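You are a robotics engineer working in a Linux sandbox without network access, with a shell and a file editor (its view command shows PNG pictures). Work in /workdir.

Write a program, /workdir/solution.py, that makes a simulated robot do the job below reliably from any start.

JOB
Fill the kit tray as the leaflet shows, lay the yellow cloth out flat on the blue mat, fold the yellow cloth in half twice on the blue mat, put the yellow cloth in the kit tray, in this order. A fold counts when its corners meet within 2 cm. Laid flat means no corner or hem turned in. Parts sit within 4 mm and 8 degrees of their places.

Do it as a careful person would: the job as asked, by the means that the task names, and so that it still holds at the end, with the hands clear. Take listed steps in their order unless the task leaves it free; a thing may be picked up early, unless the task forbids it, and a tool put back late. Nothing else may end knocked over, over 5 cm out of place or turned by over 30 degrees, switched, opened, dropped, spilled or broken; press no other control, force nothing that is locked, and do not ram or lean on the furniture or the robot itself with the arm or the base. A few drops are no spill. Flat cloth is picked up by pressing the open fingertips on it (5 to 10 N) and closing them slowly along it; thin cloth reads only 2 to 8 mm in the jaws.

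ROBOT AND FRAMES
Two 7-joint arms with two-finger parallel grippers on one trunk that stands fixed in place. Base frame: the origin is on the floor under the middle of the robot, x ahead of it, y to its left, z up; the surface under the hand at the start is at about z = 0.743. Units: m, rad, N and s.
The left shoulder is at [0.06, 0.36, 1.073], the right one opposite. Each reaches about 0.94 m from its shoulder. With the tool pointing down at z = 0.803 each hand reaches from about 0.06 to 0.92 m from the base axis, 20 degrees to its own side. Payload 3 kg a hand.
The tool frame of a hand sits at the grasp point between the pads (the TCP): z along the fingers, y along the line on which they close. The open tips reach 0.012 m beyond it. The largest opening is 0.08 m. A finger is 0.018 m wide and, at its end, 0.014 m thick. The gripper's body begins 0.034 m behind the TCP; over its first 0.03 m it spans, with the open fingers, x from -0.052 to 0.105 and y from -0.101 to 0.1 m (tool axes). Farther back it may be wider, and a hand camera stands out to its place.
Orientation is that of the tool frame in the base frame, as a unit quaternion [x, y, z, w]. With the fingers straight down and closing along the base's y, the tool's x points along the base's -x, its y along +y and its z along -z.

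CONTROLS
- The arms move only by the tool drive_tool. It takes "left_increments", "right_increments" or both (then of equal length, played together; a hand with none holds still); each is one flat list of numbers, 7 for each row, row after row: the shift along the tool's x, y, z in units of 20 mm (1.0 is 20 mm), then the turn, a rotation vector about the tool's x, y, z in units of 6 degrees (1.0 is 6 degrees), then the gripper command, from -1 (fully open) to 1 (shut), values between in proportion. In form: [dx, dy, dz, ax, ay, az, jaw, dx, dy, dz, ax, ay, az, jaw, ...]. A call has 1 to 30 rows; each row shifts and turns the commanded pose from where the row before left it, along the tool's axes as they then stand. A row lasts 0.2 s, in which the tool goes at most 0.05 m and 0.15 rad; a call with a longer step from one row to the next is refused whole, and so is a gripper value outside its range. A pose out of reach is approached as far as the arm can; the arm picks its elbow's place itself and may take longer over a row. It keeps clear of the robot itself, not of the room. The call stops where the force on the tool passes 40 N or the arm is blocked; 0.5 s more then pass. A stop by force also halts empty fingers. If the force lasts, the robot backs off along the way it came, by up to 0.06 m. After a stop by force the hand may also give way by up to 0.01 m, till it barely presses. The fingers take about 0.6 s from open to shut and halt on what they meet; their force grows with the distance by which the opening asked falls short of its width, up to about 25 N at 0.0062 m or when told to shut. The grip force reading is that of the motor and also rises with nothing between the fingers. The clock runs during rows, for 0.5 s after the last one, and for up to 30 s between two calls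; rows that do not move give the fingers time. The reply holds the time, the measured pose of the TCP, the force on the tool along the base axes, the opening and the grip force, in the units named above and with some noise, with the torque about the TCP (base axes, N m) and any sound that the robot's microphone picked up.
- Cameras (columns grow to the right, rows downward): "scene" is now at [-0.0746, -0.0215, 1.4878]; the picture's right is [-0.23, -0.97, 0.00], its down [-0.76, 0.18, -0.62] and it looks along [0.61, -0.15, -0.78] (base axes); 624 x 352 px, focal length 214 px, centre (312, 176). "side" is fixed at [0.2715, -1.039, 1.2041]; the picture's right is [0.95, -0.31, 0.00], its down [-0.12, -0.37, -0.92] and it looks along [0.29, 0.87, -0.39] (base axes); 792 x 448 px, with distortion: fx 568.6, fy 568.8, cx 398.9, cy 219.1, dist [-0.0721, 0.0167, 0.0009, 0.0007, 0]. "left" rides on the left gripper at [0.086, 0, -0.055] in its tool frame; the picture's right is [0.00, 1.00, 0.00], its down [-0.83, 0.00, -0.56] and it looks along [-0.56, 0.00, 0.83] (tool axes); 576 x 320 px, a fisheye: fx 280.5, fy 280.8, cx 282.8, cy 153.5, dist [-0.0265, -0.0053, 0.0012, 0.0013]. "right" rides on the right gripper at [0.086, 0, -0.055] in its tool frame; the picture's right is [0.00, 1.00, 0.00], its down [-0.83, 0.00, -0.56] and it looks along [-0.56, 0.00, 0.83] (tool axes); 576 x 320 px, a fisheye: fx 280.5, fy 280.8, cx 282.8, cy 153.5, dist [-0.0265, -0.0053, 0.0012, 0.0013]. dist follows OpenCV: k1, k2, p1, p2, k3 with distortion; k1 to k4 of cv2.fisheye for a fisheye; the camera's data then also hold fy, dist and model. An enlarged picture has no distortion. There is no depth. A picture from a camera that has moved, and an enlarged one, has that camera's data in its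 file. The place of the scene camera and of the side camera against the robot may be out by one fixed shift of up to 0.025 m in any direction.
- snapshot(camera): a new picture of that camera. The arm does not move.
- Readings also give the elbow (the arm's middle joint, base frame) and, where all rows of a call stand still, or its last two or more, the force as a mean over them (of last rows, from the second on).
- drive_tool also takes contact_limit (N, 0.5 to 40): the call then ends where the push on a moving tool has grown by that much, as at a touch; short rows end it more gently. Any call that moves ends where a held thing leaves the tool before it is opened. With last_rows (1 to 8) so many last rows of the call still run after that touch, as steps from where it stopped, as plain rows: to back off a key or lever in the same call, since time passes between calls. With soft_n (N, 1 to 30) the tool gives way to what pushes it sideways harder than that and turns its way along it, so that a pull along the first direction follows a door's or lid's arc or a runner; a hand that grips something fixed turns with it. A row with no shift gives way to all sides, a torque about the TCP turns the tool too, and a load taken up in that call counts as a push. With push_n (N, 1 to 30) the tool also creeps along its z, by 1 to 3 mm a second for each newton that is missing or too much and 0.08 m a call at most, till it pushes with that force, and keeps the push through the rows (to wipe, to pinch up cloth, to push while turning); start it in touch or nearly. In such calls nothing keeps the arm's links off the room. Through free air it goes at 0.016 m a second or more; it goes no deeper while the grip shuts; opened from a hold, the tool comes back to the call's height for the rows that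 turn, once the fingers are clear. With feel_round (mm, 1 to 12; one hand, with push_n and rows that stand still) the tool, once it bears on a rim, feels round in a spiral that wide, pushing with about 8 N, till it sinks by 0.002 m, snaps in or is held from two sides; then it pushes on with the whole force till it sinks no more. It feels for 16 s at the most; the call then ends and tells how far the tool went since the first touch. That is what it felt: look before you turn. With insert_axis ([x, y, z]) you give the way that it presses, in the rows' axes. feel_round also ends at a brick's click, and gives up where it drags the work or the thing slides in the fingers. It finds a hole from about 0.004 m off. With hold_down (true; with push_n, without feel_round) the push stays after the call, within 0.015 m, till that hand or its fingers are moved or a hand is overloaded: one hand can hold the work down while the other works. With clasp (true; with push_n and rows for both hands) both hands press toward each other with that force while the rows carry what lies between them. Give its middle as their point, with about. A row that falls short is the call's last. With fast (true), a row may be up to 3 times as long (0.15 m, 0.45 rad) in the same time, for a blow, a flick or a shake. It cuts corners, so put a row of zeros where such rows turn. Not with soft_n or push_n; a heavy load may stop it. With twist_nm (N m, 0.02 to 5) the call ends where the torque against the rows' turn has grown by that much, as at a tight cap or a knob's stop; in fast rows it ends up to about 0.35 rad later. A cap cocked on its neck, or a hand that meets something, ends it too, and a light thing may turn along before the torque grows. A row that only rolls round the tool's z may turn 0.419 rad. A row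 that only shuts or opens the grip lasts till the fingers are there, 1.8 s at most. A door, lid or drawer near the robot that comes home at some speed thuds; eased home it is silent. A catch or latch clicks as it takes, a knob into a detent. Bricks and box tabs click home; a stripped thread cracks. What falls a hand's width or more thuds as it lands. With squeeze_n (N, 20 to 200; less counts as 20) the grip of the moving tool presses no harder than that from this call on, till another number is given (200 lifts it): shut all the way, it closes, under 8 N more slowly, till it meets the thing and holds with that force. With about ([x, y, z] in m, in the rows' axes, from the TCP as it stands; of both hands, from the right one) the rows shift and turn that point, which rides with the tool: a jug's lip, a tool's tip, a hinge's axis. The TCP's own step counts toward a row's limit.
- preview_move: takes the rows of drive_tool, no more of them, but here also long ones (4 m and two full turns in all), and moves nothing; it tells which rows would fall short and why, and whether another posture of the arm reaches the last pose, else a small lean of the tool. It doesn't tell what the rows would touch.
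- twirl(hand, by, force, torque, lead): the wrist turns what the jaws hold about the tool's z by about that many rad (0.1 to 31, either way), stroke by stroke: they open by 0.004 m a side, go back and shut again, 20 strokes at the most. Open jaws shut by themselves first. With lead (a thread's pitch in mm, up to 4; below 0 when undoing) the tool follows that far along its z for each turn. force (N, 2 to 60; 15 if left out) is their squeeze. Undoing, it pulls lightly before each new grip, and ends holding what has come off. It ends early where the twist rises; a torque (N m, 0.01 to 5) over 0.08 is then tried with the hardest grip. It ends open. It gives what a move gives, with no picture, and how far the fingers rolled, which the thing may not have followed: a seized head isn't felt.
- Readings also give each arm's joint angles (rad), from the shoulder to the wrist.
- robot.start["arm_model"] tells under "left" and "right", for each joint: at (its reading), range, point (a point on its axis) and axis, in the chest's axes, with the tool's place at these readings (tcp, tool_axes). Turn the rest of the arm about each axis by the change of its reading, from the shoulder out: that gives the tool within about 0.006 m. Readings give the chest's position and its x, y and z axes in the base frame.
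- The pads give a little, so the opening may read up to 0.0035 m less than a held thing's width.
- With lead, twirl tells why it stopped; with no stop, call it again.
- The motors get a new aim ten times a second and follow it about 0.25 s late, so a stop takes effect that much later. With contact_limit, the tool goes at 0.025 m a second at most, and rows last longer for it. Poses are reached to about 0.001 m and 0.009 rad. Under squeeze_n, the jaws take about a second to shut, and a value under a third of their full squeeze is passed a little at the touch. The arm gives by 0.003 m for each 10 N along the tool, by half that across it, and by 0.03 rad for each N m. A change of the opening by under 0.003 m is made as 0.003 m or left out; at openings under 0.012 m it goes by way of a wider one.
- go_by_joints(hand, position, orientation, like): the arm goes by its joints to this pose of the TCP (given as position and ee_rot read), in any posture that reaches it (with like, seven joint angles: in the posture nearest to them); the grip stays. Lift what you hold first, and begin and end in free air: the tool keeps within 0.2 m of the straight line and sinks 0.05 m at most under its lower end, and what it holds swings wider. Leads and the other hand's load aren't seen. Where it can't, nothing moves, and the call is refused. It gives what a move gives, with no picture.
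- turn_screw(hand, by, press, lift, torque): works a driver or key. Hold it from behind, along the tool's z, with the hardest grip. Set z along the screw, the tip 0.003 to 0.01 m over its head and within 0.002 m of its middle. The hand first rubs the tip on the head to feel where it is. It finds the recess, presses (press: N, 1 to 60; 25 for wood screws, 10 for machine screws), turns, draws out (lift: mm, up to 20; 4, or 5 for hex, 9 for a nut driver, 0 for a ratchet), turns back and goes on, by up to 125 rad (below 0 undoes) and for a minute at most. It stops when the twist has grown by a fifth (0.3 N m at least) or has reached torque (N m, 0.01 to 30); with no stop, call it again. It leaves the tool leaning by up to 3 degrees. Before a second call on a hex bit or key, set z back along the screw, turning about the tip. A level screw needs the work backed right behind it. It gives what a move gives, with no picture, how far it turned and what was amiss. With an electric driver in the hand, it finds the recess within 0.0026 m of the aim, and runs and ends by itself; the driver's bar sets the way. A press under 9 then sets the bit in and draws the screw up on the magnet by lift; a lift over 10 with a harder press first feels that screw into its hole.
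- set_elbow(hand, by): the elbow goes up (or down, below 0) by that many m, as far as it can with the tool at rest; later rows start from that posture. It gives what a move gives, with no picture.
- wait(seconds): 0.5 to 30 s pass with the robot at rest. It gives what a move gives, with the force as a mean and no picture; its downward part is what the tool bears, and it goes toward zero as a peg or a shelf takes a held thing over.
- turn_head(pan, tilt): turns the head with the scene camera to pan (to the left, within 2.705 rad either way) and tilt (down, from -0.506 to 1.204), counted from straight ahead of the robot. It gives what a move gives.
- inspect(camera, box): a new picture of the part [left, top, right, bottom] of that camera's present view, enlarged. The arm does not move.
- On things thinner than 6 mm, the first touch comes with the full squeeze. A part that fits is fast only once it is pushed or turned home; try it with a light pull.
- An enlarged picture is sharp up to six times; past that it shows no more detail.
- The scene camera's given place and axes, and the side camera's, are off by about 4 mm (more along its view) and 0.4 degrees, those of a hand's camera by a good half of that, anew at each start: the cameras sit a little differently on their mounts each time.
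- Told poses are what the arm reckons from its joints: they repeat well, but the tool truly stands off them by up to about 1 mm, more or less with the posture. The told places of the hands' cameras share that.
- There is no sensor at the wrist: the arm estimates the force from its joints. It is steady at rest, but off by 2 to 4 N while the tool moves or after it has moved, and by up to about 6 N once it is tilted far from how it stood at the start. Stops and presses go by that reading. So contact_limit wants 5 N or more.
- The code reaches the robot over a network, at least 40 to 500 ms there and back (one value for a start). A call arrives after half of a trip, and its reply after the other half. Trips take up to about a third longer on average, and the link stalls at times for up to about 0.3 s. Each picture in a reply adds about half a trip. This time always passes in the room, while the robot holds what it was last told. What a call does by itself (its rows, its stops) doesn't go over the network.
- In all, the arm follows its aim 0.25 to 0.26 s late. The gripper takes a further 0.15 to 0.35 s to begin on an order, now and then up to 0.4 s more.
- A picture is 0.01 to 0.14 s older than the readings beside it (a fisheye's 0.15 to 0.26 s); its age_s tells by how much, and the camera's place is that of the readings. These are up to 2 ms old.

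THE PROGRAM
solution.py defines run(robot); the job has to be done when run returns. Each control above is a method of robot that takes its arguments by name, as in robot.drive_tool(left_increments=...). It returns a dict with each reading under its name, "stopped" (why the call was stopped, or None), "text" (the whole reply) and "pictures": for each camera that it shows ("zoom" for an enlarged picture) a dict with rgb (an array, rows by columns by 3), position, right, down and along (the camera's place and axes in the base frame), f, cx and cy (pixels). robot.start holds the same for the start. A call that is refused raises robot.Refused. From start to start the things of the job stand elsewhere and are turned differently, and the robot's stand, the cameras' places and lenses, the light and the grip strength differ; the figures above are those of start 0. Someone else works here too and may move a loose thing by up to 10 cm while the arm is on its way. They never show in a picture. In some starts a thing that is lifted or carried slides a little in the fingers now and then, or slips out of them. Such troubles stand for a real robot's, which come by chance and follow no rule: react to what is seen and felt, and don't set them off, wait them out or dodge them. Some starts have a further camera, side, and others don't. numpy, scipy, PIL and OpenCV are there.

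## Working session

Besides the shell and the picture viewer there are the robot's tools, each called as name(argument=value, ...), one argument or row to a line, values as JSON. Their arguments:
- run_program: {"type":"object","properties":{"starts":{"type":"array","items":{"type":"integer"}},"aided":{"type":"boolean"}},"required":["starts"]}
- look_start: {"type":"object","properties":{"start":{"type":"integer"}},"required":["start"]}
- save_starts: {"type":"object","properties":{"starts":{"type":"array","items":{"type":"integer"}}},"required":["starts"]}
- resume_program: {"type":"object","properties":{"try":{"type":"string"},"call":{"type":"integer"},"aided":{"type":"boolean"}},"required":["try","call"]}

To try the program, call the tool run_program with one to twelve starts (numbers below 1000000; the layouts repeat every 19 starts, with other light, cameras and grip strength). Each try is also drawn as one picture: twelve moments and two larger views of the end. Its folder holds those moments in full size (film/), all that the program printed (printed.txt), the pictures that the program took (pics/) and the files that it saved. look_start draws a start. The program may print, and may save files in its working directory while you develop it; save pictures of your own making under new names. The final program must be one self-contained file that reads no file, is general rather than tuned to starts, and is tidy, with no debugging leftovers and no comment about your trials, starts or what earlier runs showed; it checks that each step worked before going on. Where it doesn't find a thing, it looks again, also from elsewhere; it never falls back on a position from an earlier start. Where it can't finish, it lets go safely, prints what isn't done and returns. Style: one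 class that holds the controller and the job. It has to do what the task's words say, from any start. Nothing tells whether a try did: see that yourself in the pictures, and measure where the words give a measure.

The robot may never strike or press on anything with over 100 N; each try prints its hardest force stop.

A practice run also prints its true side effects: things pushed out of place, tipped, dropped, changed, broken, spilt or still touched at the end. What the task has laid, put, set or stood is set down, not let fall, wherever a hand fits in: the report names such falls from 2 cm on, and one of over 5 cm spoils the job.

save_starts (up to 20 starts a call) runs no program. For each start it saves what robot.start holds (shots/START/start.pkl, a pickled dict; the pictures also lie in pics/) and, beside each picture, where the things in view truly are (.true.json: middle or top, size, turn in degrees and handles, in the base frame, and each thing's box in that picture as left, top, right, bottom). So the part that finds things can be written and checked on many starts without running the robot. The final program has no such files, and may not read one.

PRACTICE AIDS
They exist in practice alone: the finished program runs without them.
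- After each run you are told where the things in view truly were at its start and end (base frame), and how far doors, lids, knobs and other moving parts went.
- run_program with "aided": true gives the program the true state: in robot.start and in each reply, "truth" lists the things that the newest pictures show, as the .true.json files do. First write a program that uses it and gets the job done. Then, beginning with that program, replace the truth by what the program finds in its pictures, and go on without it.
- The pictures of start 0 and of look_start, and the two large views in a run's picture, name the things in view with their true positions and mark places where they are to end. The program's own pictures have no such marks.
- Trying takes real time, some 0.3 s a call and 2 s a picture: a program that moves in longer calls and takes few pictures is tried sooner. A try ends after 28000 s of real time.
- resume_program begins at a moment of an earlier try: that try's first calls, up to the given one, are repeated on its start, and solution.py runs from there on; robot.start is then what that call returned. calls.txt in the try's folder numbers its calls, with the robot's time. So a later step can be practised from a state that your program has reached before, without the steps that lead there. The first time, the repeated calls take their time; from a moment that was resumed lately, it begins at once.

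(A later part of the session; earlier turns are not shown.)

View /workdir/dev/m.png

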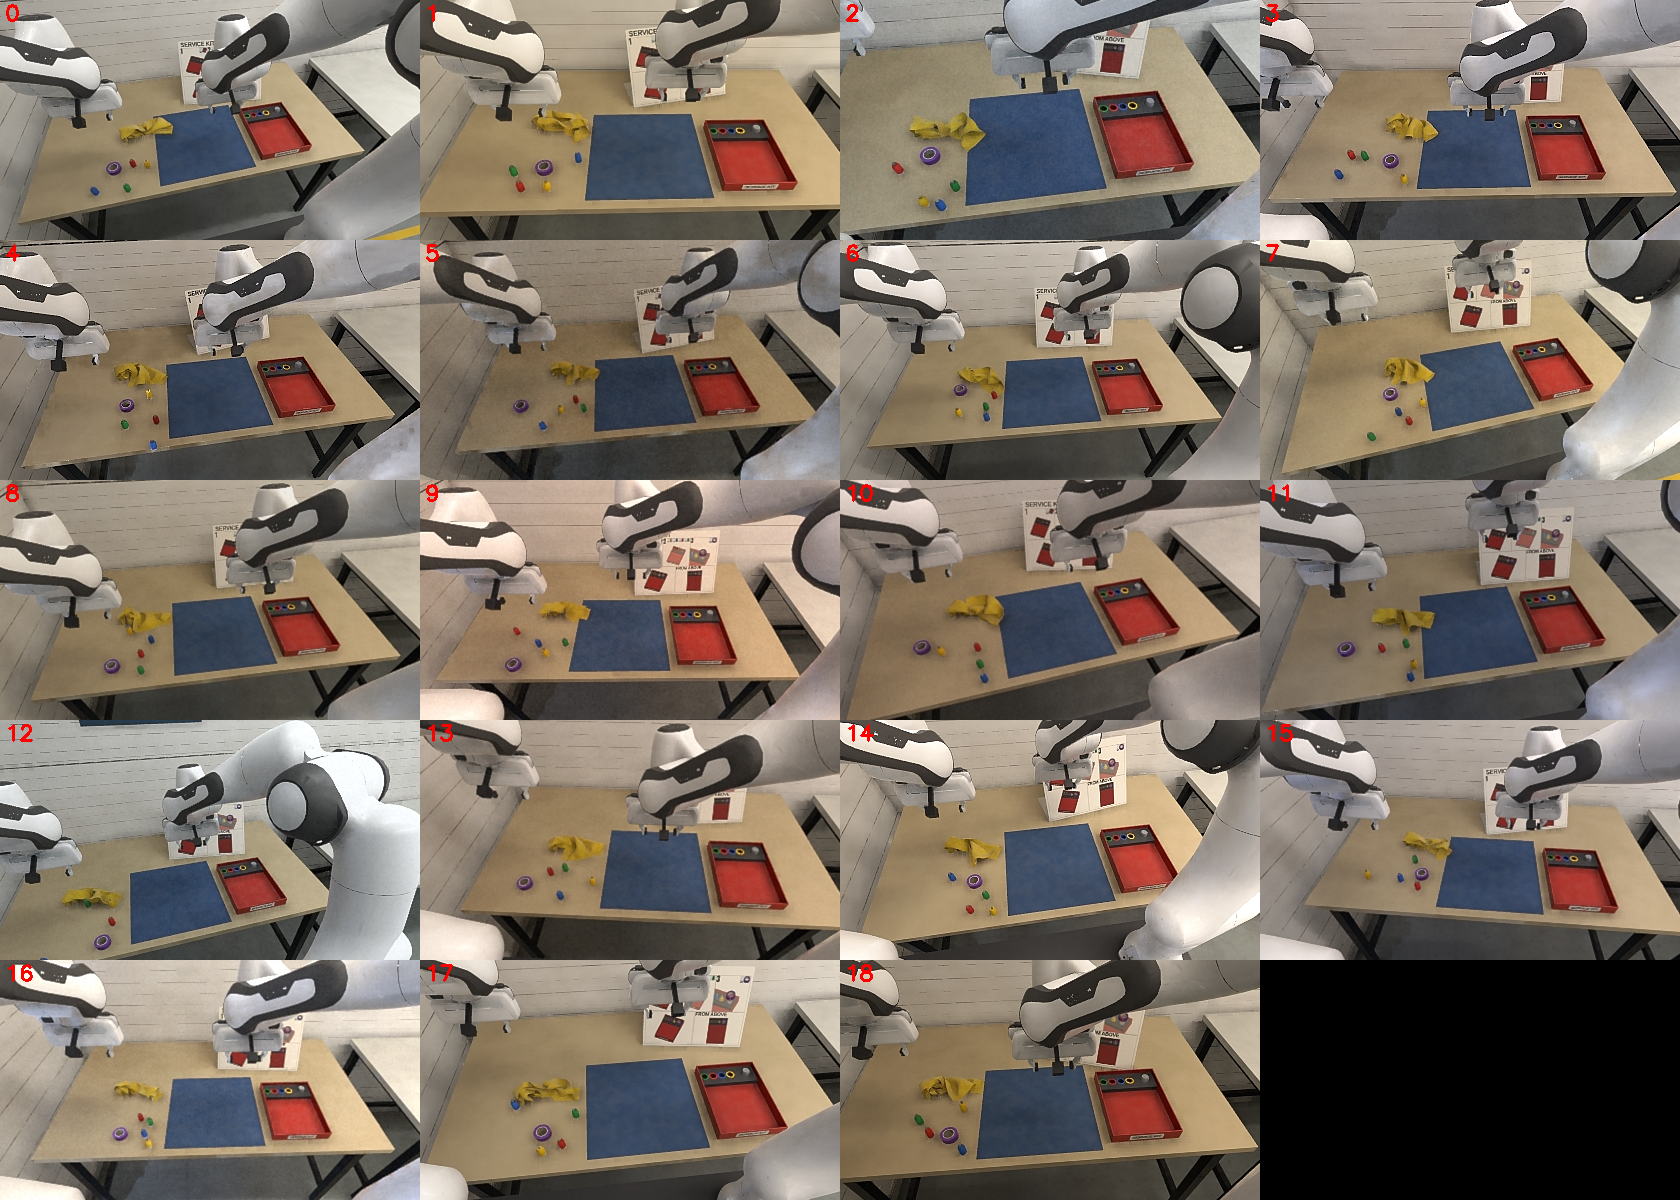

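```bash
cd /workdir; cat > solution.py <<'E'
import numpy as np, cv2
from scipy.spatial.transform import Rotation as Rot
DOWN=Rot.from_quat([0,1,0,0])
def run(robot):
    st={'r':robot.start}
    def pose(h): return np.array(st['r'][h+'_position']),Rot.from_quat(st['r'][h+'_ee_rot'])
    def move(h,p,R,jaw=-1):
        p0,R0=pose(h); p=np.array(p)
        rv=(R0.inv()*R).as_rotvec()
        n=int(max(np.linalg.norm(p-p0)/0.04,np.linalg.norm(rv)/0.13))+1
        rows=[];Rc=R0
        for i in range(n):
            rows+=list(Rc.inv().apply((p-p0)/n)/0.02)+list(rv/n/np.radians(6))+[jaw]
            Rc=Rc*Rot.from_rotvec(rv/n)
        r=robot.drive_tool(**{h+'_increments':[float(x) for x in rows]})
        st['r']=r
        print(r['text'],list(r['pictures']),list(r.keys()))
    r=robot.inspect(camera='side',box=[520,70,780,330]); print(r['text'],list(r.keys()),{k:v for k,v in r['pictures']['zoom'].items() if k!='rgb'},r['pictures']['zoom']['rgb'].shape)
    move('right',[0.62,-0.27,1.02],Rot.from_euler('y',-20,degrees=True)*DOWN)
    r=robot.snapshot(camera='right'); print(r['text'],list(r.keys()))
    r=robot.inspect(camera='right',box=[140,20,440,260]); print({k:v for k,v in r['pictures']['zoom'].items() if k!='rgb'},r['pictures']['zoom']['rgb'].shape)
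    move('right',[0.62,-0.465,0.90],DOWN)
    r=robot.snapshot(camera='right')
    r=robot.inspect(camera='right',box=[140,60,440,260])
    move('left',[0.46,0.2,0.88],DOWN)
    r=robot.snapshot(camera='left')
    move('left',[0.66,0.13,0.92],DOWN)
    r=robot.snapshot(camera='left')
    r=robot.inspect(camera='left',box=[100,20,480,260])
    r=robot.turn_head(pan=-0.2,tilt=0.6); print(r['text'],list(r['pictures']))
    r=robot.snapshot(camera='scene')
    r=robot.inspect(camera='scene',box=[250,110,390,230]);print({k:v for k,v in r['pictures']['zoom'].items() if k!='rgb'},r['pictures']['zoom']['rgb'].shape)
E
```

```text
(no output)
```

run_program(
  starts=[0],
  aided=true,
)

```text
start 0: the program ran to its end; ended at 9 s after 15 calls; force stops 0; side effects: none; picture: runs/002_start0/film.png
truly, at the start (base frame, m): green service fuse middle [0.41, 0.199, 0.765], turned 63.0 degrees; red service fuse middle [0.522, 0.177, 0.765], turned 118.0 degrees; blue service fuse middle [0.424, 0.317, 0.765], turned -141.0 degrees; yellow service fuse middle [0.505, 0.12, 0.765], turned -28.0 degrees; purple tape roll middle [0.525, 0.256, 0.749], turned 45.0 degrees; yellow cloth middle [0.716, 0.13, 0.76], its own corners [[0.717, 0.244, 0.742], [0.683, 0.173, 0.741], [0.669, -0.004, 0.744], [0.754, 0.129, 0.755]], 22% lying open; blue mat top [0.61, -0.12, 0.743], turned -90.0 degrees; kit tray top [0.54, -0.465, 0.744], turned -90.0 degrees; kit tray middle [0.58, -0.465, 0.76], turned -90.0 degrees
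truly, at the end (base frame, m): green service fuse middle [0.41, 0.199, 0.765], turned 63.0 degrees; red service fuse middle [0.522, 0.177, 0.765], turned 118.0 degrees; blue service fuse middle [0.424, 0.317, 0.765], turned -141.0 degrees; yellow service fuse middle [0.505, 0.12, 0.765], turned -28.0 degrees; purple tape roll middle [0.525, 0.256, 0.749], turned 45.0 degrees; yellow cloth middle [0.716, 0.13, 0.76], its own corners [[0.717, 0.244, 0.742], [0.683, 0.173, 0.741], [0.669, -0.004, 0.744], [0.754, 0.129, 0.755]], 22% lying open; blue mat top [0.61, -0.12, 0.743], turned -90.0 degrees; kit tray top [0.54, -0.465, 0.744], turned -90.0 degrees; kit tray middle [0.58, -0.465, 0.76], turned -90.0 degrees; service kit leaflet middle [0.943, -0.31, 0.873], turned -97.0 degrees
ight_joint angles', 'right_elbow', "left joints allow a turn about the tool's z of", 'chest position', 'chest axes', 'head pan, tilt', 'truth', 'pictures']
time: 7.1
left_position: [0.6613, 0.1294, 0.9195]
left_ee_rot: [0.0, 1.0, 0.001, -0.002]
left_contact_force: [0.5, 0.8, -1.0]
left_wrist_torque: [-0.02, 0.21, -0.21]
left_gripper_width: 0.08
left_gripper_force: 0.0
left_joint angles: [0.258, 0.464, 0.119, 1.833, -0.072, 0.853, 0.412]
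left_elbow: [0.2649, 0.296, 1.3189]
right_position: [0.6192, -0.4643, 0.8997]
right_ee_rot: [0.004, 1.0, 0.0, 0.002]
right_contact_force: [0.9, -1.1, -1.4]
right_wrist_torque: [-0.05, 0.06, -0.09]
right_gripper_width: 0.08
right_gripper_force: 0.1
right_joint angles: [-0.068, 0.304, -0.117, 2.15, 0.054, 0.688, -0.215]
right_elbow: [0.2319, -0.381, 1.3499]
left joints allow a turn about the tool's z of: [4.538, -2.269]
chest position: [-0.0002, 0.0001, 1.0731]
chest axes: [[1.0, 0.0, 0.0001], [0.0, 1.0, 0.0], [-0.0001, 0.0, 1.0]]
head pan, tilt: [-0.236, 0.897] [] ['stopped', 'text', 'time', 'left_position', 'left_ee_rot', 'left_contact_force', 'left_wrist_torque', 'left_gripper_width', 'left_gripper_force', 'left_joint angles', 'left_elbow', 'right_position', 'right_ee_rot', 'right_contact_force', 'right_wrist_torque', 'right_gripper_width', 'right_gripper_force', 'right_joint angles', 'right_elbow', "left joints allow a turn about the tool's z of", 'chest position', 'chest axes', 'head pan, tilt', 'truth', 'pictures']
time: 8.6
left_position: [0.6608, 0.1299, 0.9191]
left_ee_rot: [0.0, 1.0, 0.0, 0.0]
left_contact_force: [0.5, -0.4, -2.5]
left_wrist_torque: [0.09, 0.27, -0.19]
left_gripper_width: 0.08
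left_gripper_force: 0.0
left_joint angles: [0.257, 0.461, 0.119, 1.84, -0.072, 0.846, 0.412]
left_elbow: [0.264, 0.296, 1.32]
right_position: [0.6192, -0.4644, 0.8996]
right_ee_rot: [0.004, 1.0, 0.0, 0.001]
right_contact_force: [1.0, -1.3, -1.5]
right_wrist_torque: [-0.04, 0.08, -0.11]
right_gripper_width: 0.08
right_gripper_force: 0.0
right_joint angles: [-0.068, 0.304, -0.117, 2.15, 0.056, 0.688, -0.215]
right_elbow: [0.2319, -0.381, 1.3499]
chest position: [-0.0001, 0.0001, 1.0731]
chest axes: [[1.0, 0.0, 0.0], [0.0, 1.0, 0.0], [0.0, 0.0, 1.0]]
head pan, tilt: [-0.201, 0.6] []
{'position': array([-0.0562, -0.0219,  1.518 ]), 'right': array([-0.1996, -0.9799,  0.    ]), 'down': array([-0.5536,  0.1128, -0.8251]), 'along': array([ 0.8085, -0.1647, -0.565 ]), 'f': 627.0, 'cx': 288.5, 'cy': 193.6, 'age_s': 0.033} (352, 624, 3)
```

```bash
cd /workdir; ls -R runs/002_start0; cat runs/002_start0/calls.txt; head -c 5000 runs/002_start0/printed.txt
```

```text
runs/002_start0:
calls.txt
film
film.png
pics
printed.txt
solution.py

runs/002_start0/film:
00_0s.png
01_0s.png
02_5s.png
03_5s.png
04_5s.png
05_5s.png
06_9s.png
07_9s.png
08_9s.png
09_9s.png
10_9s.png
11_9s.png

runs/002_start0/pics:
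000_left.json
000_left.png
000_right.json
000_right.png
000_scene.json
000_scene.png
000_side.json
000_side.png
001_zoom.json
001_zoom.png
003_right.json
003_right.png
004_zoom.json
004_zoom.png
006_right.json
006_right.png
007_zoom.json
007_zoom.png
010_left.json
010_left.png
012_left.json
012_left.png
013_zoom.json
013_zoom.png
015_scene.json
015_scene.png
016_zoom.json
016_zoom.png
1 0.1 s inspect
2 1.5 s drive_tool
3 1.6 s snapshot
4 1.7 s inspect
5 3.6 s drive_tool
6 3.6 s snapshot
7 3.8 s inspect
8 5.2 s drive_tool
9 5.3 s snapshot
10 7.1 s drive_tool
11 7.2 s snapshot
12 7.3 s inspect
13 8.6 s turn_head
14 8.7 s snapshot
15 8.8 s inspect
1.66 times; it has an f, cx and cy of its own ['stopped', 'text', '1.66 times; it has an f, cx and cy of its own', 'truth', 'pictures'] {'position': array([ 0.2715, -1.039 ,  1.2041]), 'right': array([ 0.9491, -0.3149,  0.    ]), 'down': array([-0.1233, -0.3716, -0.9202]), 'along': array([ 0.2898,  0.8734, -0.3915]), 'f': 945.5, 'cx': 84.8, 'cy': 257.1, 'age_s': 0.106} (447, 792, 3)
time: 1.5
left_position: [0.5194, 0.2252, 1.0177]
left_ee_rot: [0.0, 1.0, 0.0, 0.0]
left_contact_force: [0.8, -0.5, 0.5]
left_wrist_torque: [0.07, 0.15, -0.02]
left_gripper_width: 0.08
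left_gripper_force: 0.0
left_joint angles: [0.199, -0.14, 0.086, 2.375, 0.014, 0.904, 0.274]
left_elbow: [0.0951, 0.3461, 1.3969]
right_position: [0.6198, -0.2704, 1.0201]
right_ee_rot: [-0.002, 0.985, 0.0, 0.173]
right_contact_force: [1.8, -1.8, -0.6]
right_wrist_torque: [0.03, 0.19, -0.03]
right_gripper_width: 0.08
right_gripper_force: 0.1
right_joint angles: [0.147, -0.01, 0.016, 2.339, -0.12, 0.471, 0.255]
right_elbow: [0.1379, -0.3471, 1.39]
right joints allow a turn about the tool's z of: [1.745, -3.84]
chest position: [-0.0002, 0.0002, 1.0731]
chest axes: [[1.0, 0.0, 0.0001], [0.0, 1.0, -0.0001], [-0.0001, 0.0001, 1.0]]
head pan, tilt: [-0.236, 0.897] [] ['stopped', 'text', 'time', 'left_position', 'left_ee_rot', 'left_contact_force', 'left_wrist_torque', 'left_gripper_width', 'left_gripper_force', 'left_joint angles', 'left_elbow', 'right_position', 'right_ee_rot', 'right_contact_force', 'right_wrist_torque', 'right_gripper_width', 'right_gripper_force', 'right_joint angles', 'right_elbow', "right joints allow a turn about the tool's z of", 'chest position', 'chest axes', 'head pan, tilt', 'truth', 'pictures']
taken ['stopped', 'text', 'taken', 'truth', 'pictures']
{'position': array([ 0.5204, -0.2714,  1.0428]), 'right': array([-0.0046,  1.    , -0.0028]), 'down': array([0.5843, 0.005 , 0.8115]), 'along': array([ 0.8116,  0.002 , -0.5843]), 'f': 433.0, 'cx': 270.1, 'cy': 318.2, 'age_s': 0.211} (576, 576, 3)
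time: 3.6
left_position: [0.5193, 0.2253, 1.0177]
left_ee_rot: [0.0, 1.0, 0.0, 0.0]
left_contact_force: [1.3, -1.8, 0.8]
left_wrist_torque: [0.28, 0.18, -0.03]
left_gripper_width: 0.08
left_gripper_force: 0.0
left_joint angles: [0.199, -0.14, 0.086, 2.375, 0.014, 0.904, 0.276]
left_elbow: [0.0951, 0.3461, 1.3969]
right_position: [0.6194, -0.4651, 0.8999]
right_ee_rot: [0.004, 1.0, 0.001, 0.001]
right_contact_force: [1.6, -1.9, -0.3]
right_wrist_torque: [0.2, 0.2, -0.02]
right_gripper_width: 0.08
right_gripper_force: 0.0
right_joint angles: [-0.072, 0.305, -0.115, 2.149, 0.058, 0.691, -0.22]
right_elbow: [0.232, -0.3818, 1.3501]
right joints allow a turn about the tool's z of: [2.967, -4.014]
chest position: [-0.0003, 0.0003, 1.0731]
chest axes: [[1.0, 0.0, 0.0002], [0.0, 1.0, -0.0002], [-0.0002, 0.0002, 1.0]]
head pan, tilt: [-0.236, 0.897] [] ['stopped', 'text', 'time', 'left_position', 'left_ee_rot', 'left_contact_force', 'left_wrist_torque', 'left_gripper_width', 'left_gripper_force', 'left_joint angles', 'left_elbow', 'right_position', 'right_ee_rot', 'right_contact_force', 'right_wrist_torque', 'right_gripper_width', 'right_gripper_force', 'right_joint angles', 'right_elbow', "right joints allow a turn about the tool's z of", 'chest position', 'chest axes', 'head pan, tilt', 'truth', 'pictures']
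time: 5.2
left_position: [0.4593, 0.2001, 0.8802]
left_ee_rot: [0.0, 1.0, 0.0, 0.0]
left_contact_force: [1.7, -2.3, 1.0]
left_wrist_torque: [0.35, 0.25, -0.05]
left_gripper_width: 0.08
left_gripper_force: 0.1
left_joint angles: [0.237, 0.021, 0.141, 2.632, -0.007, 0.49, 0.387]
left_elbow: [0.1429, 0.3279, 1.3869]
right_position: [0.6192, -0.4643, 0.8998]
right_ee_rot: [0.004, 1.0, 0.0, 0.002]
right_contact_force: [0.8, -2.2, 0.9]
right_wrist_torque: [0.11, 0.09, 0.01]
right_gripper_width: 0.08
right_gripper_force: 0.0
right_joint angles: [-0.068, 0.304, -0.117, 2.15, 0.056, 0.688, -0.215]
right_elbow: [0.2319, -0.381, 1.3499]
left joints allow a turn about the tool's z of: [4.014, -1.571]
chest position: [-0.0003, 0.0001, 1.0731]
chest axes: [[1.0, 0.0, 0.0001], [0.0, 1.0, 0.0], [-0.0001, 0.0, 1.0]]
head pan, tilt: [-0.236, 0.897] [] ['stopped', 'text', 'time', 'left_position', 'left_ee_rot', 'left_contact_force', 'left_wrist_torque', 'left_gripper_width', 'left_gripper_force', 'left_joint angles', 'left_elbow', 'right_position', 'right_ee_rot', 'right_contact_force', 'right_wrist_torque', 'right_gripper_width', 'right_gripper_force', 'right_joint angles', 'right_elbow', "left joints allow a turn about the tool's z of", 'chest position', 'chest axes', 'head pan, tilt', 'truth', 'pictures']
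time: 7.1
left_position: [0.6613, 0.1294, 0.9195]
left_ee_rot: [0.0, 1.0, 0.001, -0.002]
left_contact_force: [0.5, 0.8, -1.0]
left_wrist_torque: [-0.02, 0.21, -0.21]
left_gripper_width: 0.08
left_gripper_force: 0.0
left_joint angles: [0.258, 0.464, 0.119, 1.833, -0.072, 0.853, 0.412]
left_elbow: [0.2649, 0.296, 1.3189]
right_position: [0.6192, -0.4643, 0
```

View /workdir/runs/002_start0/pics/004_zoom.png

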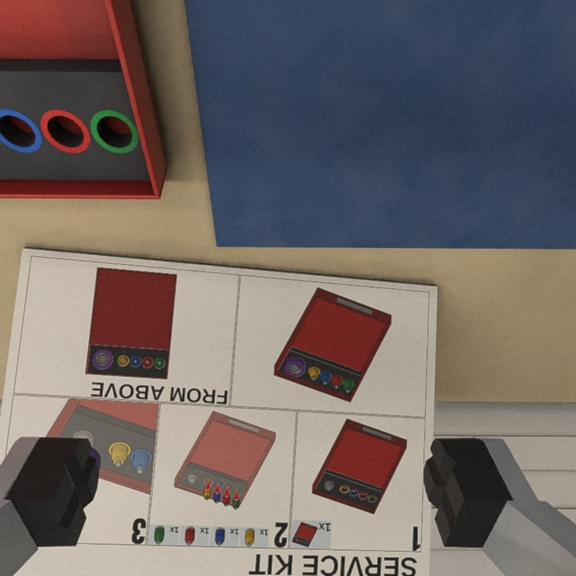

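View /workdir/runs/002_start0/pics/001_zoom.png

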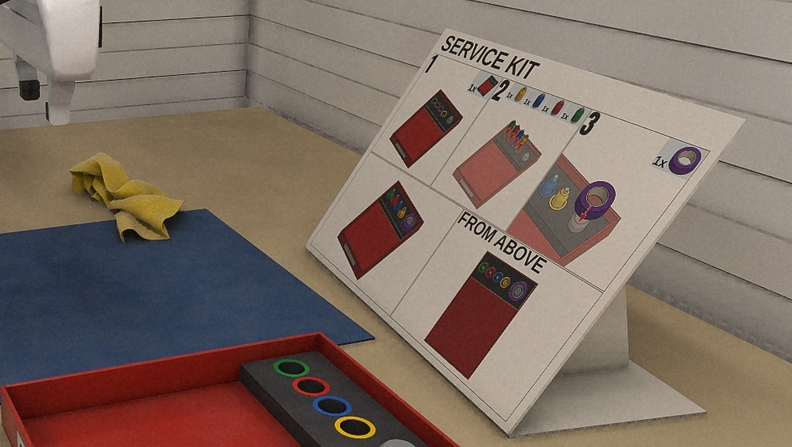

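```bash
cd /workdir; cat > dev/tile.py <<'E'
import sys,cv2,numpy as np,os
def tile(files,out,cols=2,w=None):
    ims=[cv2.imread(f) if isinstance(f,str) else f for f in files]
    if w: ims=[cv2.resize(i,(w,int(i.shape[0]*w/i.shape[1])),interpolation=cv2.INTER_AREA) for i in ims]
    H=max(i.shape[0] for i in ims);W=max(i.shape[1] for i in ims)
    rows=(len(ims)+cols-1)//cols
    m=np.zeros((rows*H,cols*W,3),np.uint8)
    for k,i in enumerate(ims):
        m[k//cols*H:k//cols*H+i.shape[0],k%cols*W:k%cols*W+i.shape[1]]=i
        if isinstance(files[k],str): cv2.putText(m,os.path.basename(files[k])[:-4],(k%cols*W+3,k//cols*H+14),0,0.5,(255,0,255),1)
    cv2.imwrite(out,m)
if __name__=='__main__':
    tile(sys.argv[3:],'/workdir/dev/m.png',int(sys.argv[1]),int(sys.argv[2]))
E
cd runs/002_start0/pics; python3 /workdir/dev/tile.py 3 0 006_right.png 007_zoom.png 010_left.png 012_left.png 013_zoom.png 016_zoom.png
```

```text
(no output)
```

View /workdir/dev/m.png

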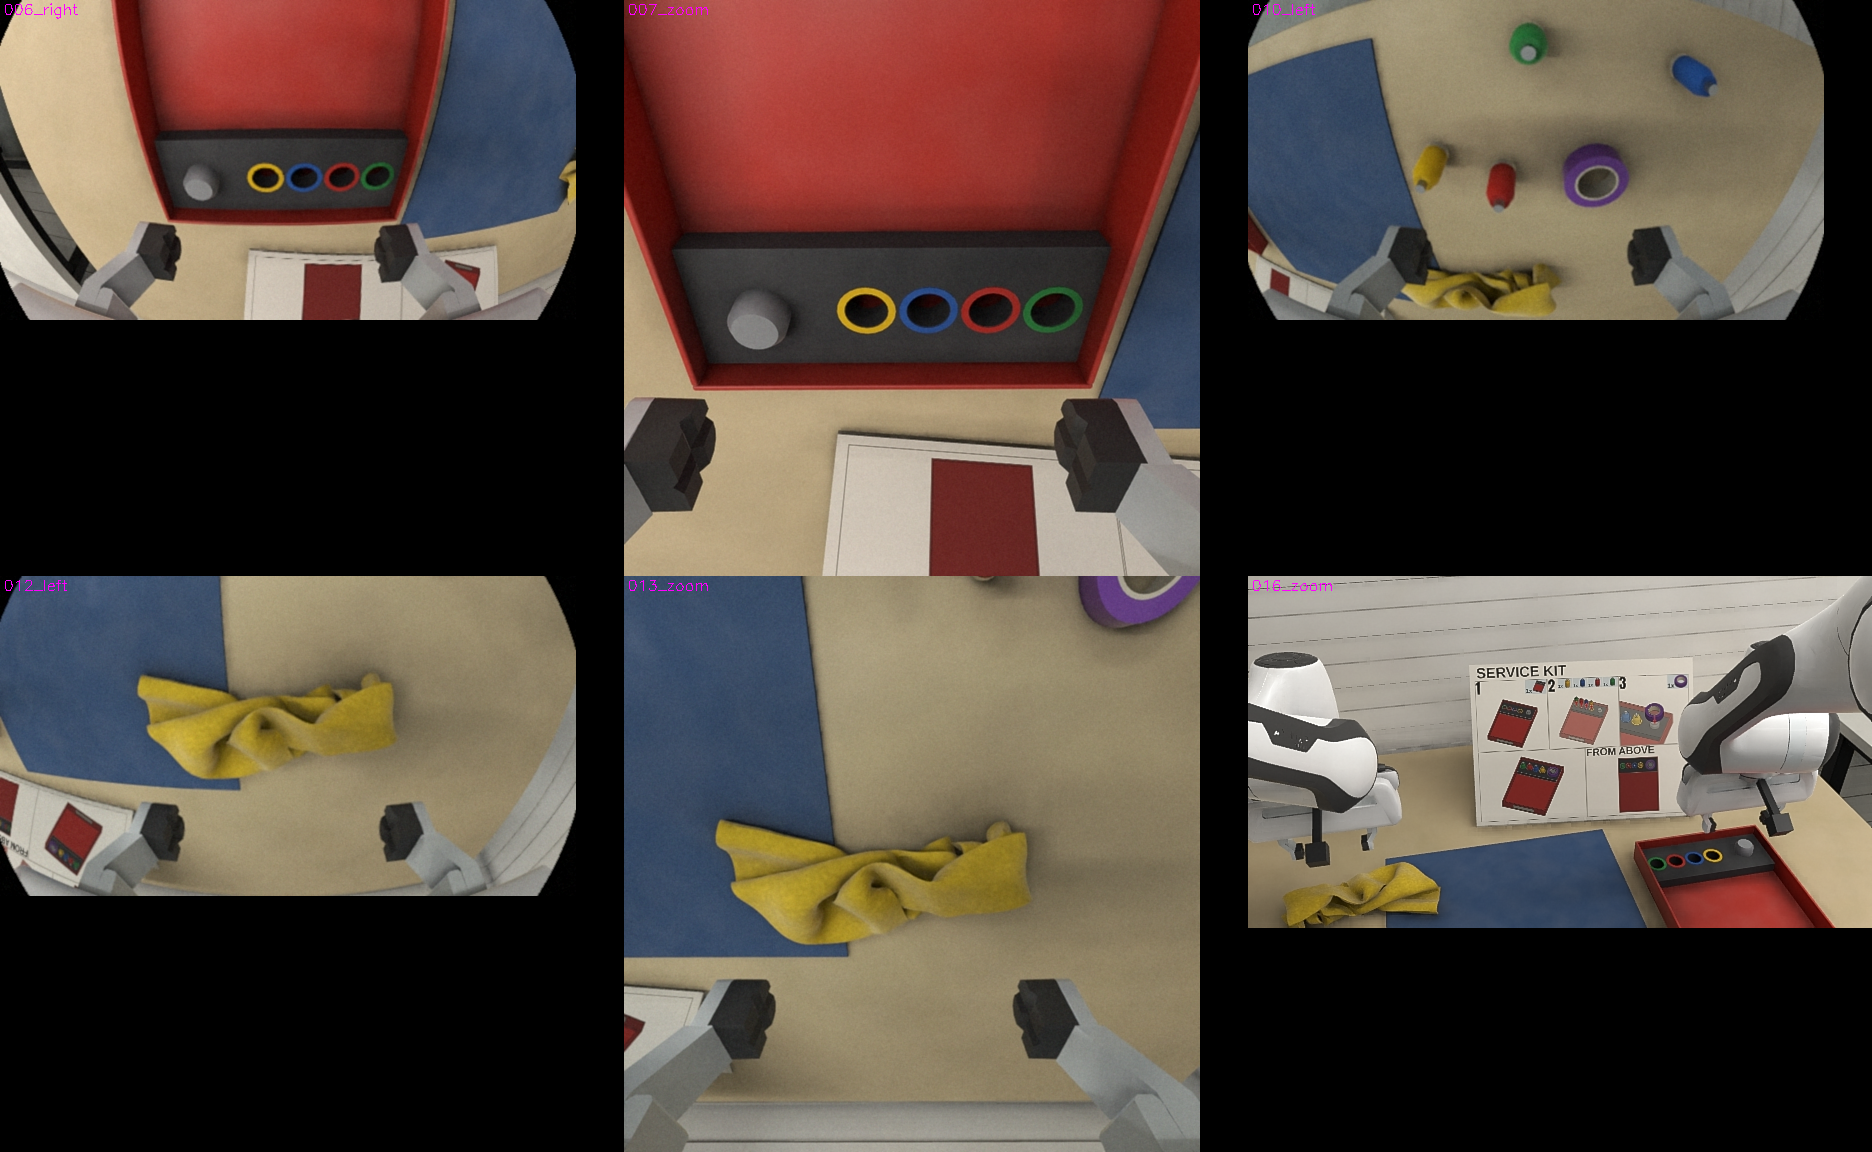

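```bash
cd /workdir; cat > dev/base.py <<'E'
import numpy as np, cv2, time, json
from scipy.spatial.transform import Rotation as Rot
HANDS=('left','right')
def down(yaw=0.0,pitch=0.0,roll=0.0):
    return Rot.from_euler('z',yaw,degrees=True)*Rot.from_euler('y',-pitch,degrees=True)*Rot.from_euler('x',roll,degrees=True)*Rot.from_quat([0,1,0,0])
def jawv(w): return float(np.clip(1-w/0.04,-1,1))
class B:
    def __init__(s,robot):
        s.robot=robot; s.st=dict(robot.start); s.aim={}; s.w={}
        for h in HANDS:
            s.sync(h); w=s.st[h+'_gripper_width']; s.w[h]=w if w>0.012 else 0
    def pos(s,h): return np.array(s.st[h+'_position'])
    def rot(s,h): return Rot.from_quat(s.st[h+'_ee_rot'])
    def sync(s,h): s.aim[h]=(s.pos(h),s.rot(h))
    def call(s,n,**k):
        r=getattr(s.robot,n)(**k); s.st.update(r); return r
    def truth(s,name,key=None):
        tr=s.st['truth']
        if isinstance(tr,dict): tr=tr['things']
        for t in tr:
            if t['name']==name and (key is None or key in t): return t
    def show(s,tag=''):
        print(tag,'t',s.st['time'],'stop',s.st['stopped'],*[f"{h[0]}: {s.st[h+'_position']} F{s.st[h+'_contact_force']} w{s.st[h+'_gripper_width']} g{s.st[h+'_gripper_force']}" for h in HANDS])
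    def play(s,tracks,**opt):
        n=max(len(t) for t in tracks.values()); rows={}
        for h,t in tracks.items():
            t=list(t)+[t[-1]]*(n-len(t)); p,R=s.aim[h]; out=[]
            for q,Q,w in t:
                out.append([*(R.inv().apply(q-p)/0.02),*((R.inv()*Q).as_rotvec()/np.radians(6)),jawv(w)]); p,R=q,Q
            rows[h]=out; s.aim[h]=(p,R); s.w[h]=w
        for i in range(0,n,30):
            r=s.call('drive_tool',**{h+'_increments':[float(x) for row in rows[h][i:i+30] for x in row] for h in rows},**opt)
            if r['stopped']:
                print('STOP',r['stopped'])
                for h in rows: s.sync(h)
                break
        return r
    def go(s,*legs,step=0.04,hold=0,turn=0.14,**opt):
        """each leg: dict hand->(p,R,w)"""
        cur={h:(*s.aim[h],s.w[h]) for h in HANDS if any(h in l for l in legs)}; tr={h:[] for h in cur}
        for leg in legs:
            tg={}
            for h in cur:
                t=list(leg.get(h,()))+[None]*3
                tg[h]=(cur[h][0] if t[0] is None else np.array(t[0],float),cur[h][1] if t[1] is None else t[1],cur[h][2] if t[2] is None else t[2])
            n=leg.get('n') or max(1,int(np.ceil(max(max(np.linalg.norm(tg[h][0]-cur[h][0])/leg.get('step',step),(cur[h][1].inv()*tg[h][1]).magnitude()/turn) for h in cur))))
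            for h in cur:
                p,R,w=cur[h];q,Q,v=tg[h];rv=(R.inv()*Q).as_rotvec()
                tr[h]+=[(p+(q-p)*k/n,R*Rot.from_rotvec(rv*k/n),w+(v-w)*k/n) for k in range(1,n+1)]
            cur=tg
        for h in tr: tr[h]+=[cur[h]]*hold
        return s.play(tr,**opt)
    def snap(s,cam,box=None):
        r=s.call('snapshot',camera=cam) if box is None else s.call('inspect',camera=cam,box=box)
        return r['pictures'][cam if box is None else 'zoom']
    def cloth(s,tag=''):
        t=s.truth('yellow cloth'); print(tag,t); return t
    def save(s,name,pic): cv2.imwrite(name+'.png',pic['rgb'][...,::-1])
E
cat > dev/e1.py <<'E'
def run(robot):
    b=B(robot); t0=time.time()
    c=b.cloth('start')
    # contact test on the mat with right hand
    b.go({'right':([0.55,-0.2,0.77],down(),0.04)},hold=2); b.show('above')
    r=b.go({'right':([0.55,-0.2,0.74],)},step=0.004,contact_limit=6); b.show('touch'); print(r['text'])
    r=b.go({'right':(),'n':4}); b.show('still')
    p=b.aim['right'][0]
    r=b.go({'right':(p+[0,0,-0.003],),'n':1},hold=3); b.show('3 down')
    r=b.go({'right':(),'n':4}); b.show('still')
    r=b.go({'right':(),'n':4}); b.show('still')
    r=b.go({'right':(p+[0,0,0.05],),'n':4},hold=3); b.show('50 up'); print(p)
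    b.go({'right':([0.5,-0.35,1.0],down(),0.08)})
    print('real',time.time()-t0)
    k=np.array(c['own_corners'][0]); m=np.array(c['centre']); d=(m-k)[:2]; d/=np.linalg.norm(d)
    g=k[:2]+d*0.02
    b.go({'left':([*g,0.85],down(90),0.05)}); b.snap('left',[140,20,440,260])
    b.go({'left':([*g,0.765],)}); 
    r=b.go({'left':([*g,0.74],)},step=0.004,contact_limit=6); b.show('touch')
    b.snap('left',[140,100,440,320])
    r=b.go({'left':(None,None,0.0),'n':10},hold=2,push_n=7); b.show('pinch'); print(r['text']); b.sync('left')
    b.snap('left',[140,100,440,320]); b.cloth()
    b.go({'left':([*g,0.85],)},step=0.02); b.show('lift'); b.snap('left',[140,100,440,320]); b.cloth()
    print('real',time.time()-t0)
    b.go({'left':([0.62,0.0,1.2],)},step=0.03,hold=5); b.show('lift'); b.snap('scene');b.snap('side'); b.snap('left'); b.cloth()
    b.call('turn_head',pan=0,tilt=0.6); b.snap('scene',[200,80,420,280]); b.cloth()
    print('real',time.time()-t0)
E
cat dev/base.py dev/e1.py > solution.py
```

```text
(no output)
```

run_program(
  starts=[0],
  aided=true,
)

```text
start 0: the program ran to its end; ended at 32 s after 23 calls; force stops 1, the hardest at 40 N; side effects: sk cloth is still touched; picture: runs/003_start0/film.png
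truly, at the start (base frame, m): green service fuse middle [0.41, 0.199, 0.765], turned 63.0 degrees; red service fuse middle [0.522, 0.177, 0.765], turned 118.0 degrees; blue service fuse middle [0.424, 0.317, 0.765], turned -141.0 degrees; yellow service fuse middle [0.505, 0.12, 0.765], turned -28.0 degrees; purple tape roll middle [0.525, 0.256, 0.749], turned 45.0 degrees; yellow cloth middle [0.716, 0.13, 0.76], its own corners [[0.717, 0.244, 0.742], [0.683, 0.173, 0.741], [0.669, -0.004, 0.744], [0.754, 0.129, 0.755]], 22% lying open; blue mat top [0.61, -0.12, 0.743], turned -90.0 degrees; kit tray top [0.54, -0.465, 0.744], turned -90.0 degrees; kit tray middle [0.58, -0.465, 0.76], turned -90.0 degrees
truly, at the end (base frame, m): green service fuse middle [0.41, 0.199, 0.765], turned 63.0 degrees; red service fuse middle [0.522, 0.177, 0.765], turned 118.0 degrees; blue service fuse middle [0.424, 0.317, 0.765], turned -141.0 degrees; yellow service fuse middle [0.505, 0.12, 0.765], turned -28.0 degrees; purple tape roll middle [0.525, 0.256, 0.749], turned 45.0 degrees; yellow cloth middle [0.616, -0.025, 1.035], its own corners [[0.624, 0.018, 1.192], [0.626, -0.001, 0.95], [0.604, -0.049, 0.848], [0.623, 0.045, 1.006]], 10% lying open; blue mat top [0.61, -0.12, 0.743], turned -90.0 degrees; kit tray top [0.54, -0.465, 0.744], turned -90.0 degrees; kit tray middle [0.58, -0.465, 0.76], turned -90.0 degrees
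17, 0.2239, 0.7537]
left_ee_rot: [0.707, -0.707, 0.001, -0.002]
left_contact_force: [0.4, -4.4, 7.1]
left_mean force: [0.4, -2.91, 7.29]
left_wrist_torque: [0.46, 0.35, -0.07]
left_gripper_width: 0.0116
left_gripper_force: 25.0
left_joint angles: [0.278, 0.841, -0.079, 1.674, 0.094, 0.627, 1.719]
left_elbow: [0.3408, 0.2871, 1.2219]
right_position: [0.4999, -0.3496, 0.9999]
right_ee_rot: [0.0, 1.0, -0.002, -0.001]
right_contact_force: [2.0, -1.2, 1.7]
right_mean force: [2.01, -1.2, 1.65]
right_wrist_torque: [0.09, 0.27, 0.01]
right_gripper_width: 0.0799
right_gripper_force: 0.2
right_joint angles: [0.052, -0.225, -0.028, 2.519, -0.012, 0.848, 0.033]
right_elbow: [0.07, -0.362, 1.3989]
left joints allow a turn about the tool's z of: [5.934, -0.698]
chest position: [-0.0003, 0.0001, 1.0731]
chest axes: [[1.0, 0.0, 0.0002], [0.0, 1.0, 0.0], [-0.0002, 0.0, 1.0]]
head pan, tilt: [-0.236, 0.897]
stops so far: 1, the hardest at 40 N
 {'name': 'yellow cloth', 'centre': [0.72, 0.128, 0.757], 'corners': [[0.664, 0.0, 0.755], [0.728, -0.01, 0.744], [0.722, 0.241, 0.751], [0.684, 0.214, 0.757]], 'top_z': 0.788, 'own_corners': [[0.722, 0.241, 0.751], [0.699, 0.17, 0.741], [0.669, -0.004, 0.744], [0.764, 0.128, 0.749]], 'lies_open': 0.22}
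lift t 25.6 stop None l: [0.7161, 0.2238, 0.8457] F[-1.0, -3.3, -0.2] w0.0115 g24.9 r: [0.5002, -0.3495, 0.9998] F[1.6, -1.8, 0.9] w0.0799 g0.1
 {'name': 'yellow cloth', 'centre': [0.722, 0.135, 0.78], 'corners': [[0.658, 0.001, 0.744], [0.728, -0.005, 0.75], [0.739, 0.234, 0.811], [0.717, 0.242, 0.775]], 'top_z': 0.863, 'own_corners': [[0.72, 0.242, 0.841], [0.684, 0.193, 0.746], [0.658, 0.001, 0.744], [0.793, 0.127, 0.742]], 'lies_open': 0.24}
real 34.19916844367981
lift t 30.4 stop None l: [0.6202, -0.0001, 1.1971] F[2.6, -1.2, 0.0] w0.0115 g25.3 r: [0.5001, -0.3496, 0.9998] F[1.8, -2.1, 1.2] w0.0799 g0.1
 {'name': 'yellow cloth', 'centre': [0.612, -0.023, 1.036], 'corners': [[0.543, 0.001, 0.912], [0.636, -0.084, 0.925], [0.666, -0.036, 0.96], [0.63, 0.056, 1.02]], 'top_z': 1.21, 'own_corners': [[0.624, 0.018, 1.192], [0.627, -0.006, 0.949], [0.592, -0.048, 0.848], [0.621, 0.054, 1.01]], 'lies_open': 0.1}
 {'name': 'yellow cloth', 'centre': [0.616, -0.024, 1.035], 'corners': [[0.552, 0.002, 0.91], [0.638, -0.091, 0.927], [0.67, -0.045, 0.962], [0.632, 0.049, 1.017]], 'top_z': 1.21, 'own_corners': [[0.624, 0.018, 1.192], [0.626, -0.002, 0.95], [0.602, -0.049, 0.848], [0.624, 0.047, 1.007]], 'lies_open': 0.11}
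real 54.67997598648071
```

```bash
cd /workdir; d=$(ls -d runs/* | tail -1); cat $d/printed.txt | cut -c1-400; ls $d/pics/*.png
```

```text
start {'name': 'yellow cloth', 'centre': [0.716, 0.13, 0.76], 'corners': [[0.666, 0.221, 0.771], [0.665, 0.0, 0.756], [0.728, -0.01, 0.744], [0.717, 0.244, 0.742]], 'top_z': 0.801, 'own_corners': [[0.717, 0.244, 0.742], [0.683, 0.173, 0.741], [0.669, -0.004, 0.744], [0.754, 0.129, 0.755]], 'lies_open': 0.22}
above t 2.2 stop None l: [0.5194, 0.2253, 1.0177] F[0.7, -0.9, 0.2] w0.08 g0.0 r: [0.55, -0.1997, 0.7699] F[0.6, -1.9, -0.2] w0.04 g0.0
STOP stopped in row 6 (right hand): the force on the tool passed its limit at 40 N (the readings are from after the stop); the commanded pose is now the measured one
touch t 3.9 stop stopped in row 6 (right hand): the force on the tool passed its limit at 40 N (the readings are from after the stop); the commanded pose is now the measured one l: [0.5193, 0.2253, 1.0177] F[0.6, -1.5, 0.6] w0.08 g0.2 r: [0.5504, -0.2, 0.7554] F[1.1, -1.8, 1.2] w0.0399 g0.0
time: 3.9
left_position: [0.5193, 0.2253, 1.0177]
left_ee_rot: [0.0, 1.0, 0.0, 0.0]
left_contact_force: [0.6, -1.5, 0.6]
left_wrist_torque: [0.15, 0.06, 0.01]
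left_gripper_width: 0.08
left_gripper_force: 0.2
left_joint angles: [0.199, -0.14, 0.086, 2.377, 0.014, 0.904, 0.274]
left_elbow: [0.0951, 0.3461, 1.3969]
right_position: [0.5504, -0.2, 0.7554]
right_ee_rot: [-0.001, 1.0, -0.001, 0.0]
right_contact_force: [1.1, -1.8, 1.2]
right_wrist_torque: [0.15, 0.13, -0.08]
right_gripper_width: 0.0399
right_gripper_force: 0.0
right_joint angles: [0.257, 0.536, 0.047, 2.295, -0.084, 0.312, 0.375]
right_elbow: [0.2841, -0.2969, 1.3031]
right joints allow a turn about the tool's z of: [2.443, -4.712]
chest position: [-0.0001, 0.0001, 1.0731]
chest axes: [[1.0, 0.0, 0.0], [0.0, 1.0, 0.0], [0.0, 0.0, 1.0]]
head pan, tilt: [-0.236, 0.897]
stops so far: 1, the hardest at 40 N
stopped in row 6 (right hand): the force on the tool passed its limit at 40 N (the readings are from after the stop); the commanded pose is now the measured one
still t 5.2 stop None l: [0.5193, 0.2252, 1.0177] F[0.5, -1.6, 0.5] w0.08 g0.1 r: [0.5504, -0.2, 0.7554] F[0.9, -1.6, 1.1] w0.04 g0.1
3 down t 6.6 stop None l: [0.5191, 0.2252, 1.0178] F[0.5, -1.6, 0.6] w0.08 g0.0 r: [0.5504, -0.1999, 0.7553] F[-1.4, -2.8, 7.9] w0.0398 g0.1
still t 8.0 stop None l: [0.5192, 0.2252, 1.0178] F[0.6, -1.6, 0.4] w0.08 g0.1 r: [0.5504, -0.1999, 0.7553] F[-1.4, -2.8, 7.9] w0.0398 g0.1
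still t 9.4 stop None l: [0.5191, 0.2252, 1.0178] F[0.6, -1.6, 0.5] w0.08 g0.1 r: [0.5504, -0.1999, 0.7553] F[-1.3, -2.8, 7.9] w0.0398 g0.0
50 up t 11.4 stop None l: [0.5193, 0.2252, 1.0177] F[1.9, -1.4, 2.0] w0.08 g0.1 r: [0.5511, -0.2001, 0.8054] F[1.1, -1.7, -0.1] w0.04 g0.1
[ 0.5504 -0.2     0.7554]
real 8.213822603225708
STOP stopped in row 6 (left hand): the force on the tool changed by as much as was asked; the commanded pose now lies on the row's line, as far along as the tool got
touch t 20.0 stop stopped in row 6 (left hand): the force on the tool changed by as much as was asked; the commanded pose now lies on the row's line, as far along as the tool got l: [0.7175, 0.2242, 0.7538] F[1.9, -2.0, 0.0] w0.0495 g0.1 r: [0.5, -0.3495, 0.9999] F[2.0, -1.2, 1.6] w0.0799 g0.0
pinch t 23.9 stop None l: [0.717, 0.2239, 0.7537] F[0.4, -4.4, 7.1] w0.0116 g25.0 r: [0.4999, -0.3496, 0.9999] F[2.0, -1.2, 1.7] w0.0799 g0.2
time: 23.9
left_position: [0.717, 0.2239, 0.7537]
left_ee_rot: [0.707, -0.707, 0.001, -0.002]
left_contact_force: [0.4, -4.4, 7.1]
left_mean force: [0.4, -2.91, 7.29]
left_wrist_torque: [0.46, 0.35, -0.07]
left_gripper_width: 0.0116
left_gripper_force: 25.0
left_joint angles: [0.278, 0.841, -0.079, 1.674, 0.094, 0.627, 1.719]
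left_elbow: [0.3408, 0.2871, 1.2219]
right_position: [0.4999, -0.3496, 0.9999]
right_ee_rot: [0.0, 1.0, -0.002, -0.001]
right_contact_force: [2.0, -1.2, 1.7]
right_mean force: [2.01, -1.2, 1.65]
right_wrist_torque: [0.09, 0.27, 0.01]
right_gripper_width: 0.0799
right_gripper_force: 0.2
right_joint angles: [0.052, -0.225, -0.028, 2.519, -0.012, 0.848, 0.033]
right_elbow: [0.07, -0.362, 1.3989]
left joints allow a turn about the tool's z of: [5.934, -0.698]
chest position: [-0.0003, 0.0001, 1.0731]
chest axes: [[1.0, 0.0, 0.0002], [0.0, 1.0, 0.0], [-0.0002, 0.0, 1.0]]
head pan, tilt: [-0.236, 0.897]
stops so far: 1, the hardest at 40 N
 {'name': 'yellow cloth', 'centre': [0.72, 0.128, 0.757], 'corners': [[0.664, 0.0, 0.755], [0.728, -0.01, 0.744], [0.722, 0.241, 0.751], [0.684, 0.214, 0.757]], 'top_z': 0.788, 'own_corners': [[0.722, 0.241, 0.751], [0.699, 0.17, 0.741], [0.669, -0.004, 0.744], [0.764, 0.128, 0.749]], 'lies_open': 0.22}
lift t 25.6 stop None l: [0.7161, 0.2238, 0.8457] F[-1.0, -3.3, -0.2] w0.0115 g24.9 r: [0.5002, -0.3495, 0.9998] F[1.6, -1.8, 0.9] w0.0799 g0.1
 {'name': 'yellow cloth', 'centre': [0.722, 0.135, 0.78], 'corners': [[0.658, 0.001, 0.744], [0.728, -0.005, 0.75], [0.739, 0.234, 0.811], [0.717, 0.242, 0.775]], 'top_z': 0.863, 'own_corners': [[0.72, 0.242, 0.841], [0.684, 0.193, 0.746], [0.658, 0.001, 0.744], [0.793, 0.127, 0.742]], 'lies_open': 0.24}
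real 34.19916844367981
lift t 30.4 stop None l: [0.6202, -0.0001, 1.1971] F[2.6, -1.2, 0.0] w0.0115 g25.3 r: [0.5001, -0.3496, 0.9998] F[1.8, -2.1, 1.2] w0.0799 g0.1
 {'name': 'yellow cloth', 'centre': [0.612, -0.023, 1.036], 'corners': [[0.543, 0.001, 0.912], [0.636, -0.084, 0.925], [0.666, -0.036, 0.96], [0.63, 0.056, 1.02]], 'top_z': 1.21, 'own_corners': [[0.624, 0.018, 1.192], [0.627, -0.006, 0.949], [0.592, -0.048, 0.848], [0.621, 0.054, 1.01]], 'lies_open': 0.1}
 {'name': 'yellow cloth', 'centre': [0.616, -0.024, 1.035], 'corners': [[0.552, 0.002, 0.91], [0.638, -0.091, 0.927], [0.67, -0.045, 0.962], [0.632, 0.049, 1.017]], 'top_z': 1.21, 'own_corners': [[0.624, 0.018, 1.192], [0.626, -0.002, 0.95], [0.602, -0.049, 0.848], [0.624, 0.047, 1.007]], 'lies_open': 0.11}
real 54.67997598648071
runs/003_start0/pics/000_left.png
runs/003_start0/pics/000_right.png
runs/003_start0/pics/000_scene.png
runs/003_start0/pics/000_side.png
runs/003_start0/pics/013_zoom.png
runs/003_start0/pics/016_zoom.png
runs/003_start0/pics/019_zoom.png
runs/003_start0/pics/021_zoom.png
runs/003_start0/pics/024_scene.png
runs/003_start0/pics/025_side.png
runs/003_start0/pics/026_left.png
runs/003_start0/pics/028_zoom.png
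```

```bash
cd /workdir/runs/003_start0/pics; python3 /workdir/dev/tile.py 4 480 013_zoom.png 016_zoom.png 019_zoom.png 021_zoom.png 024_scene.png 025_side.png 026_left.png 028_zoom.png
```

```text
(no output)
```

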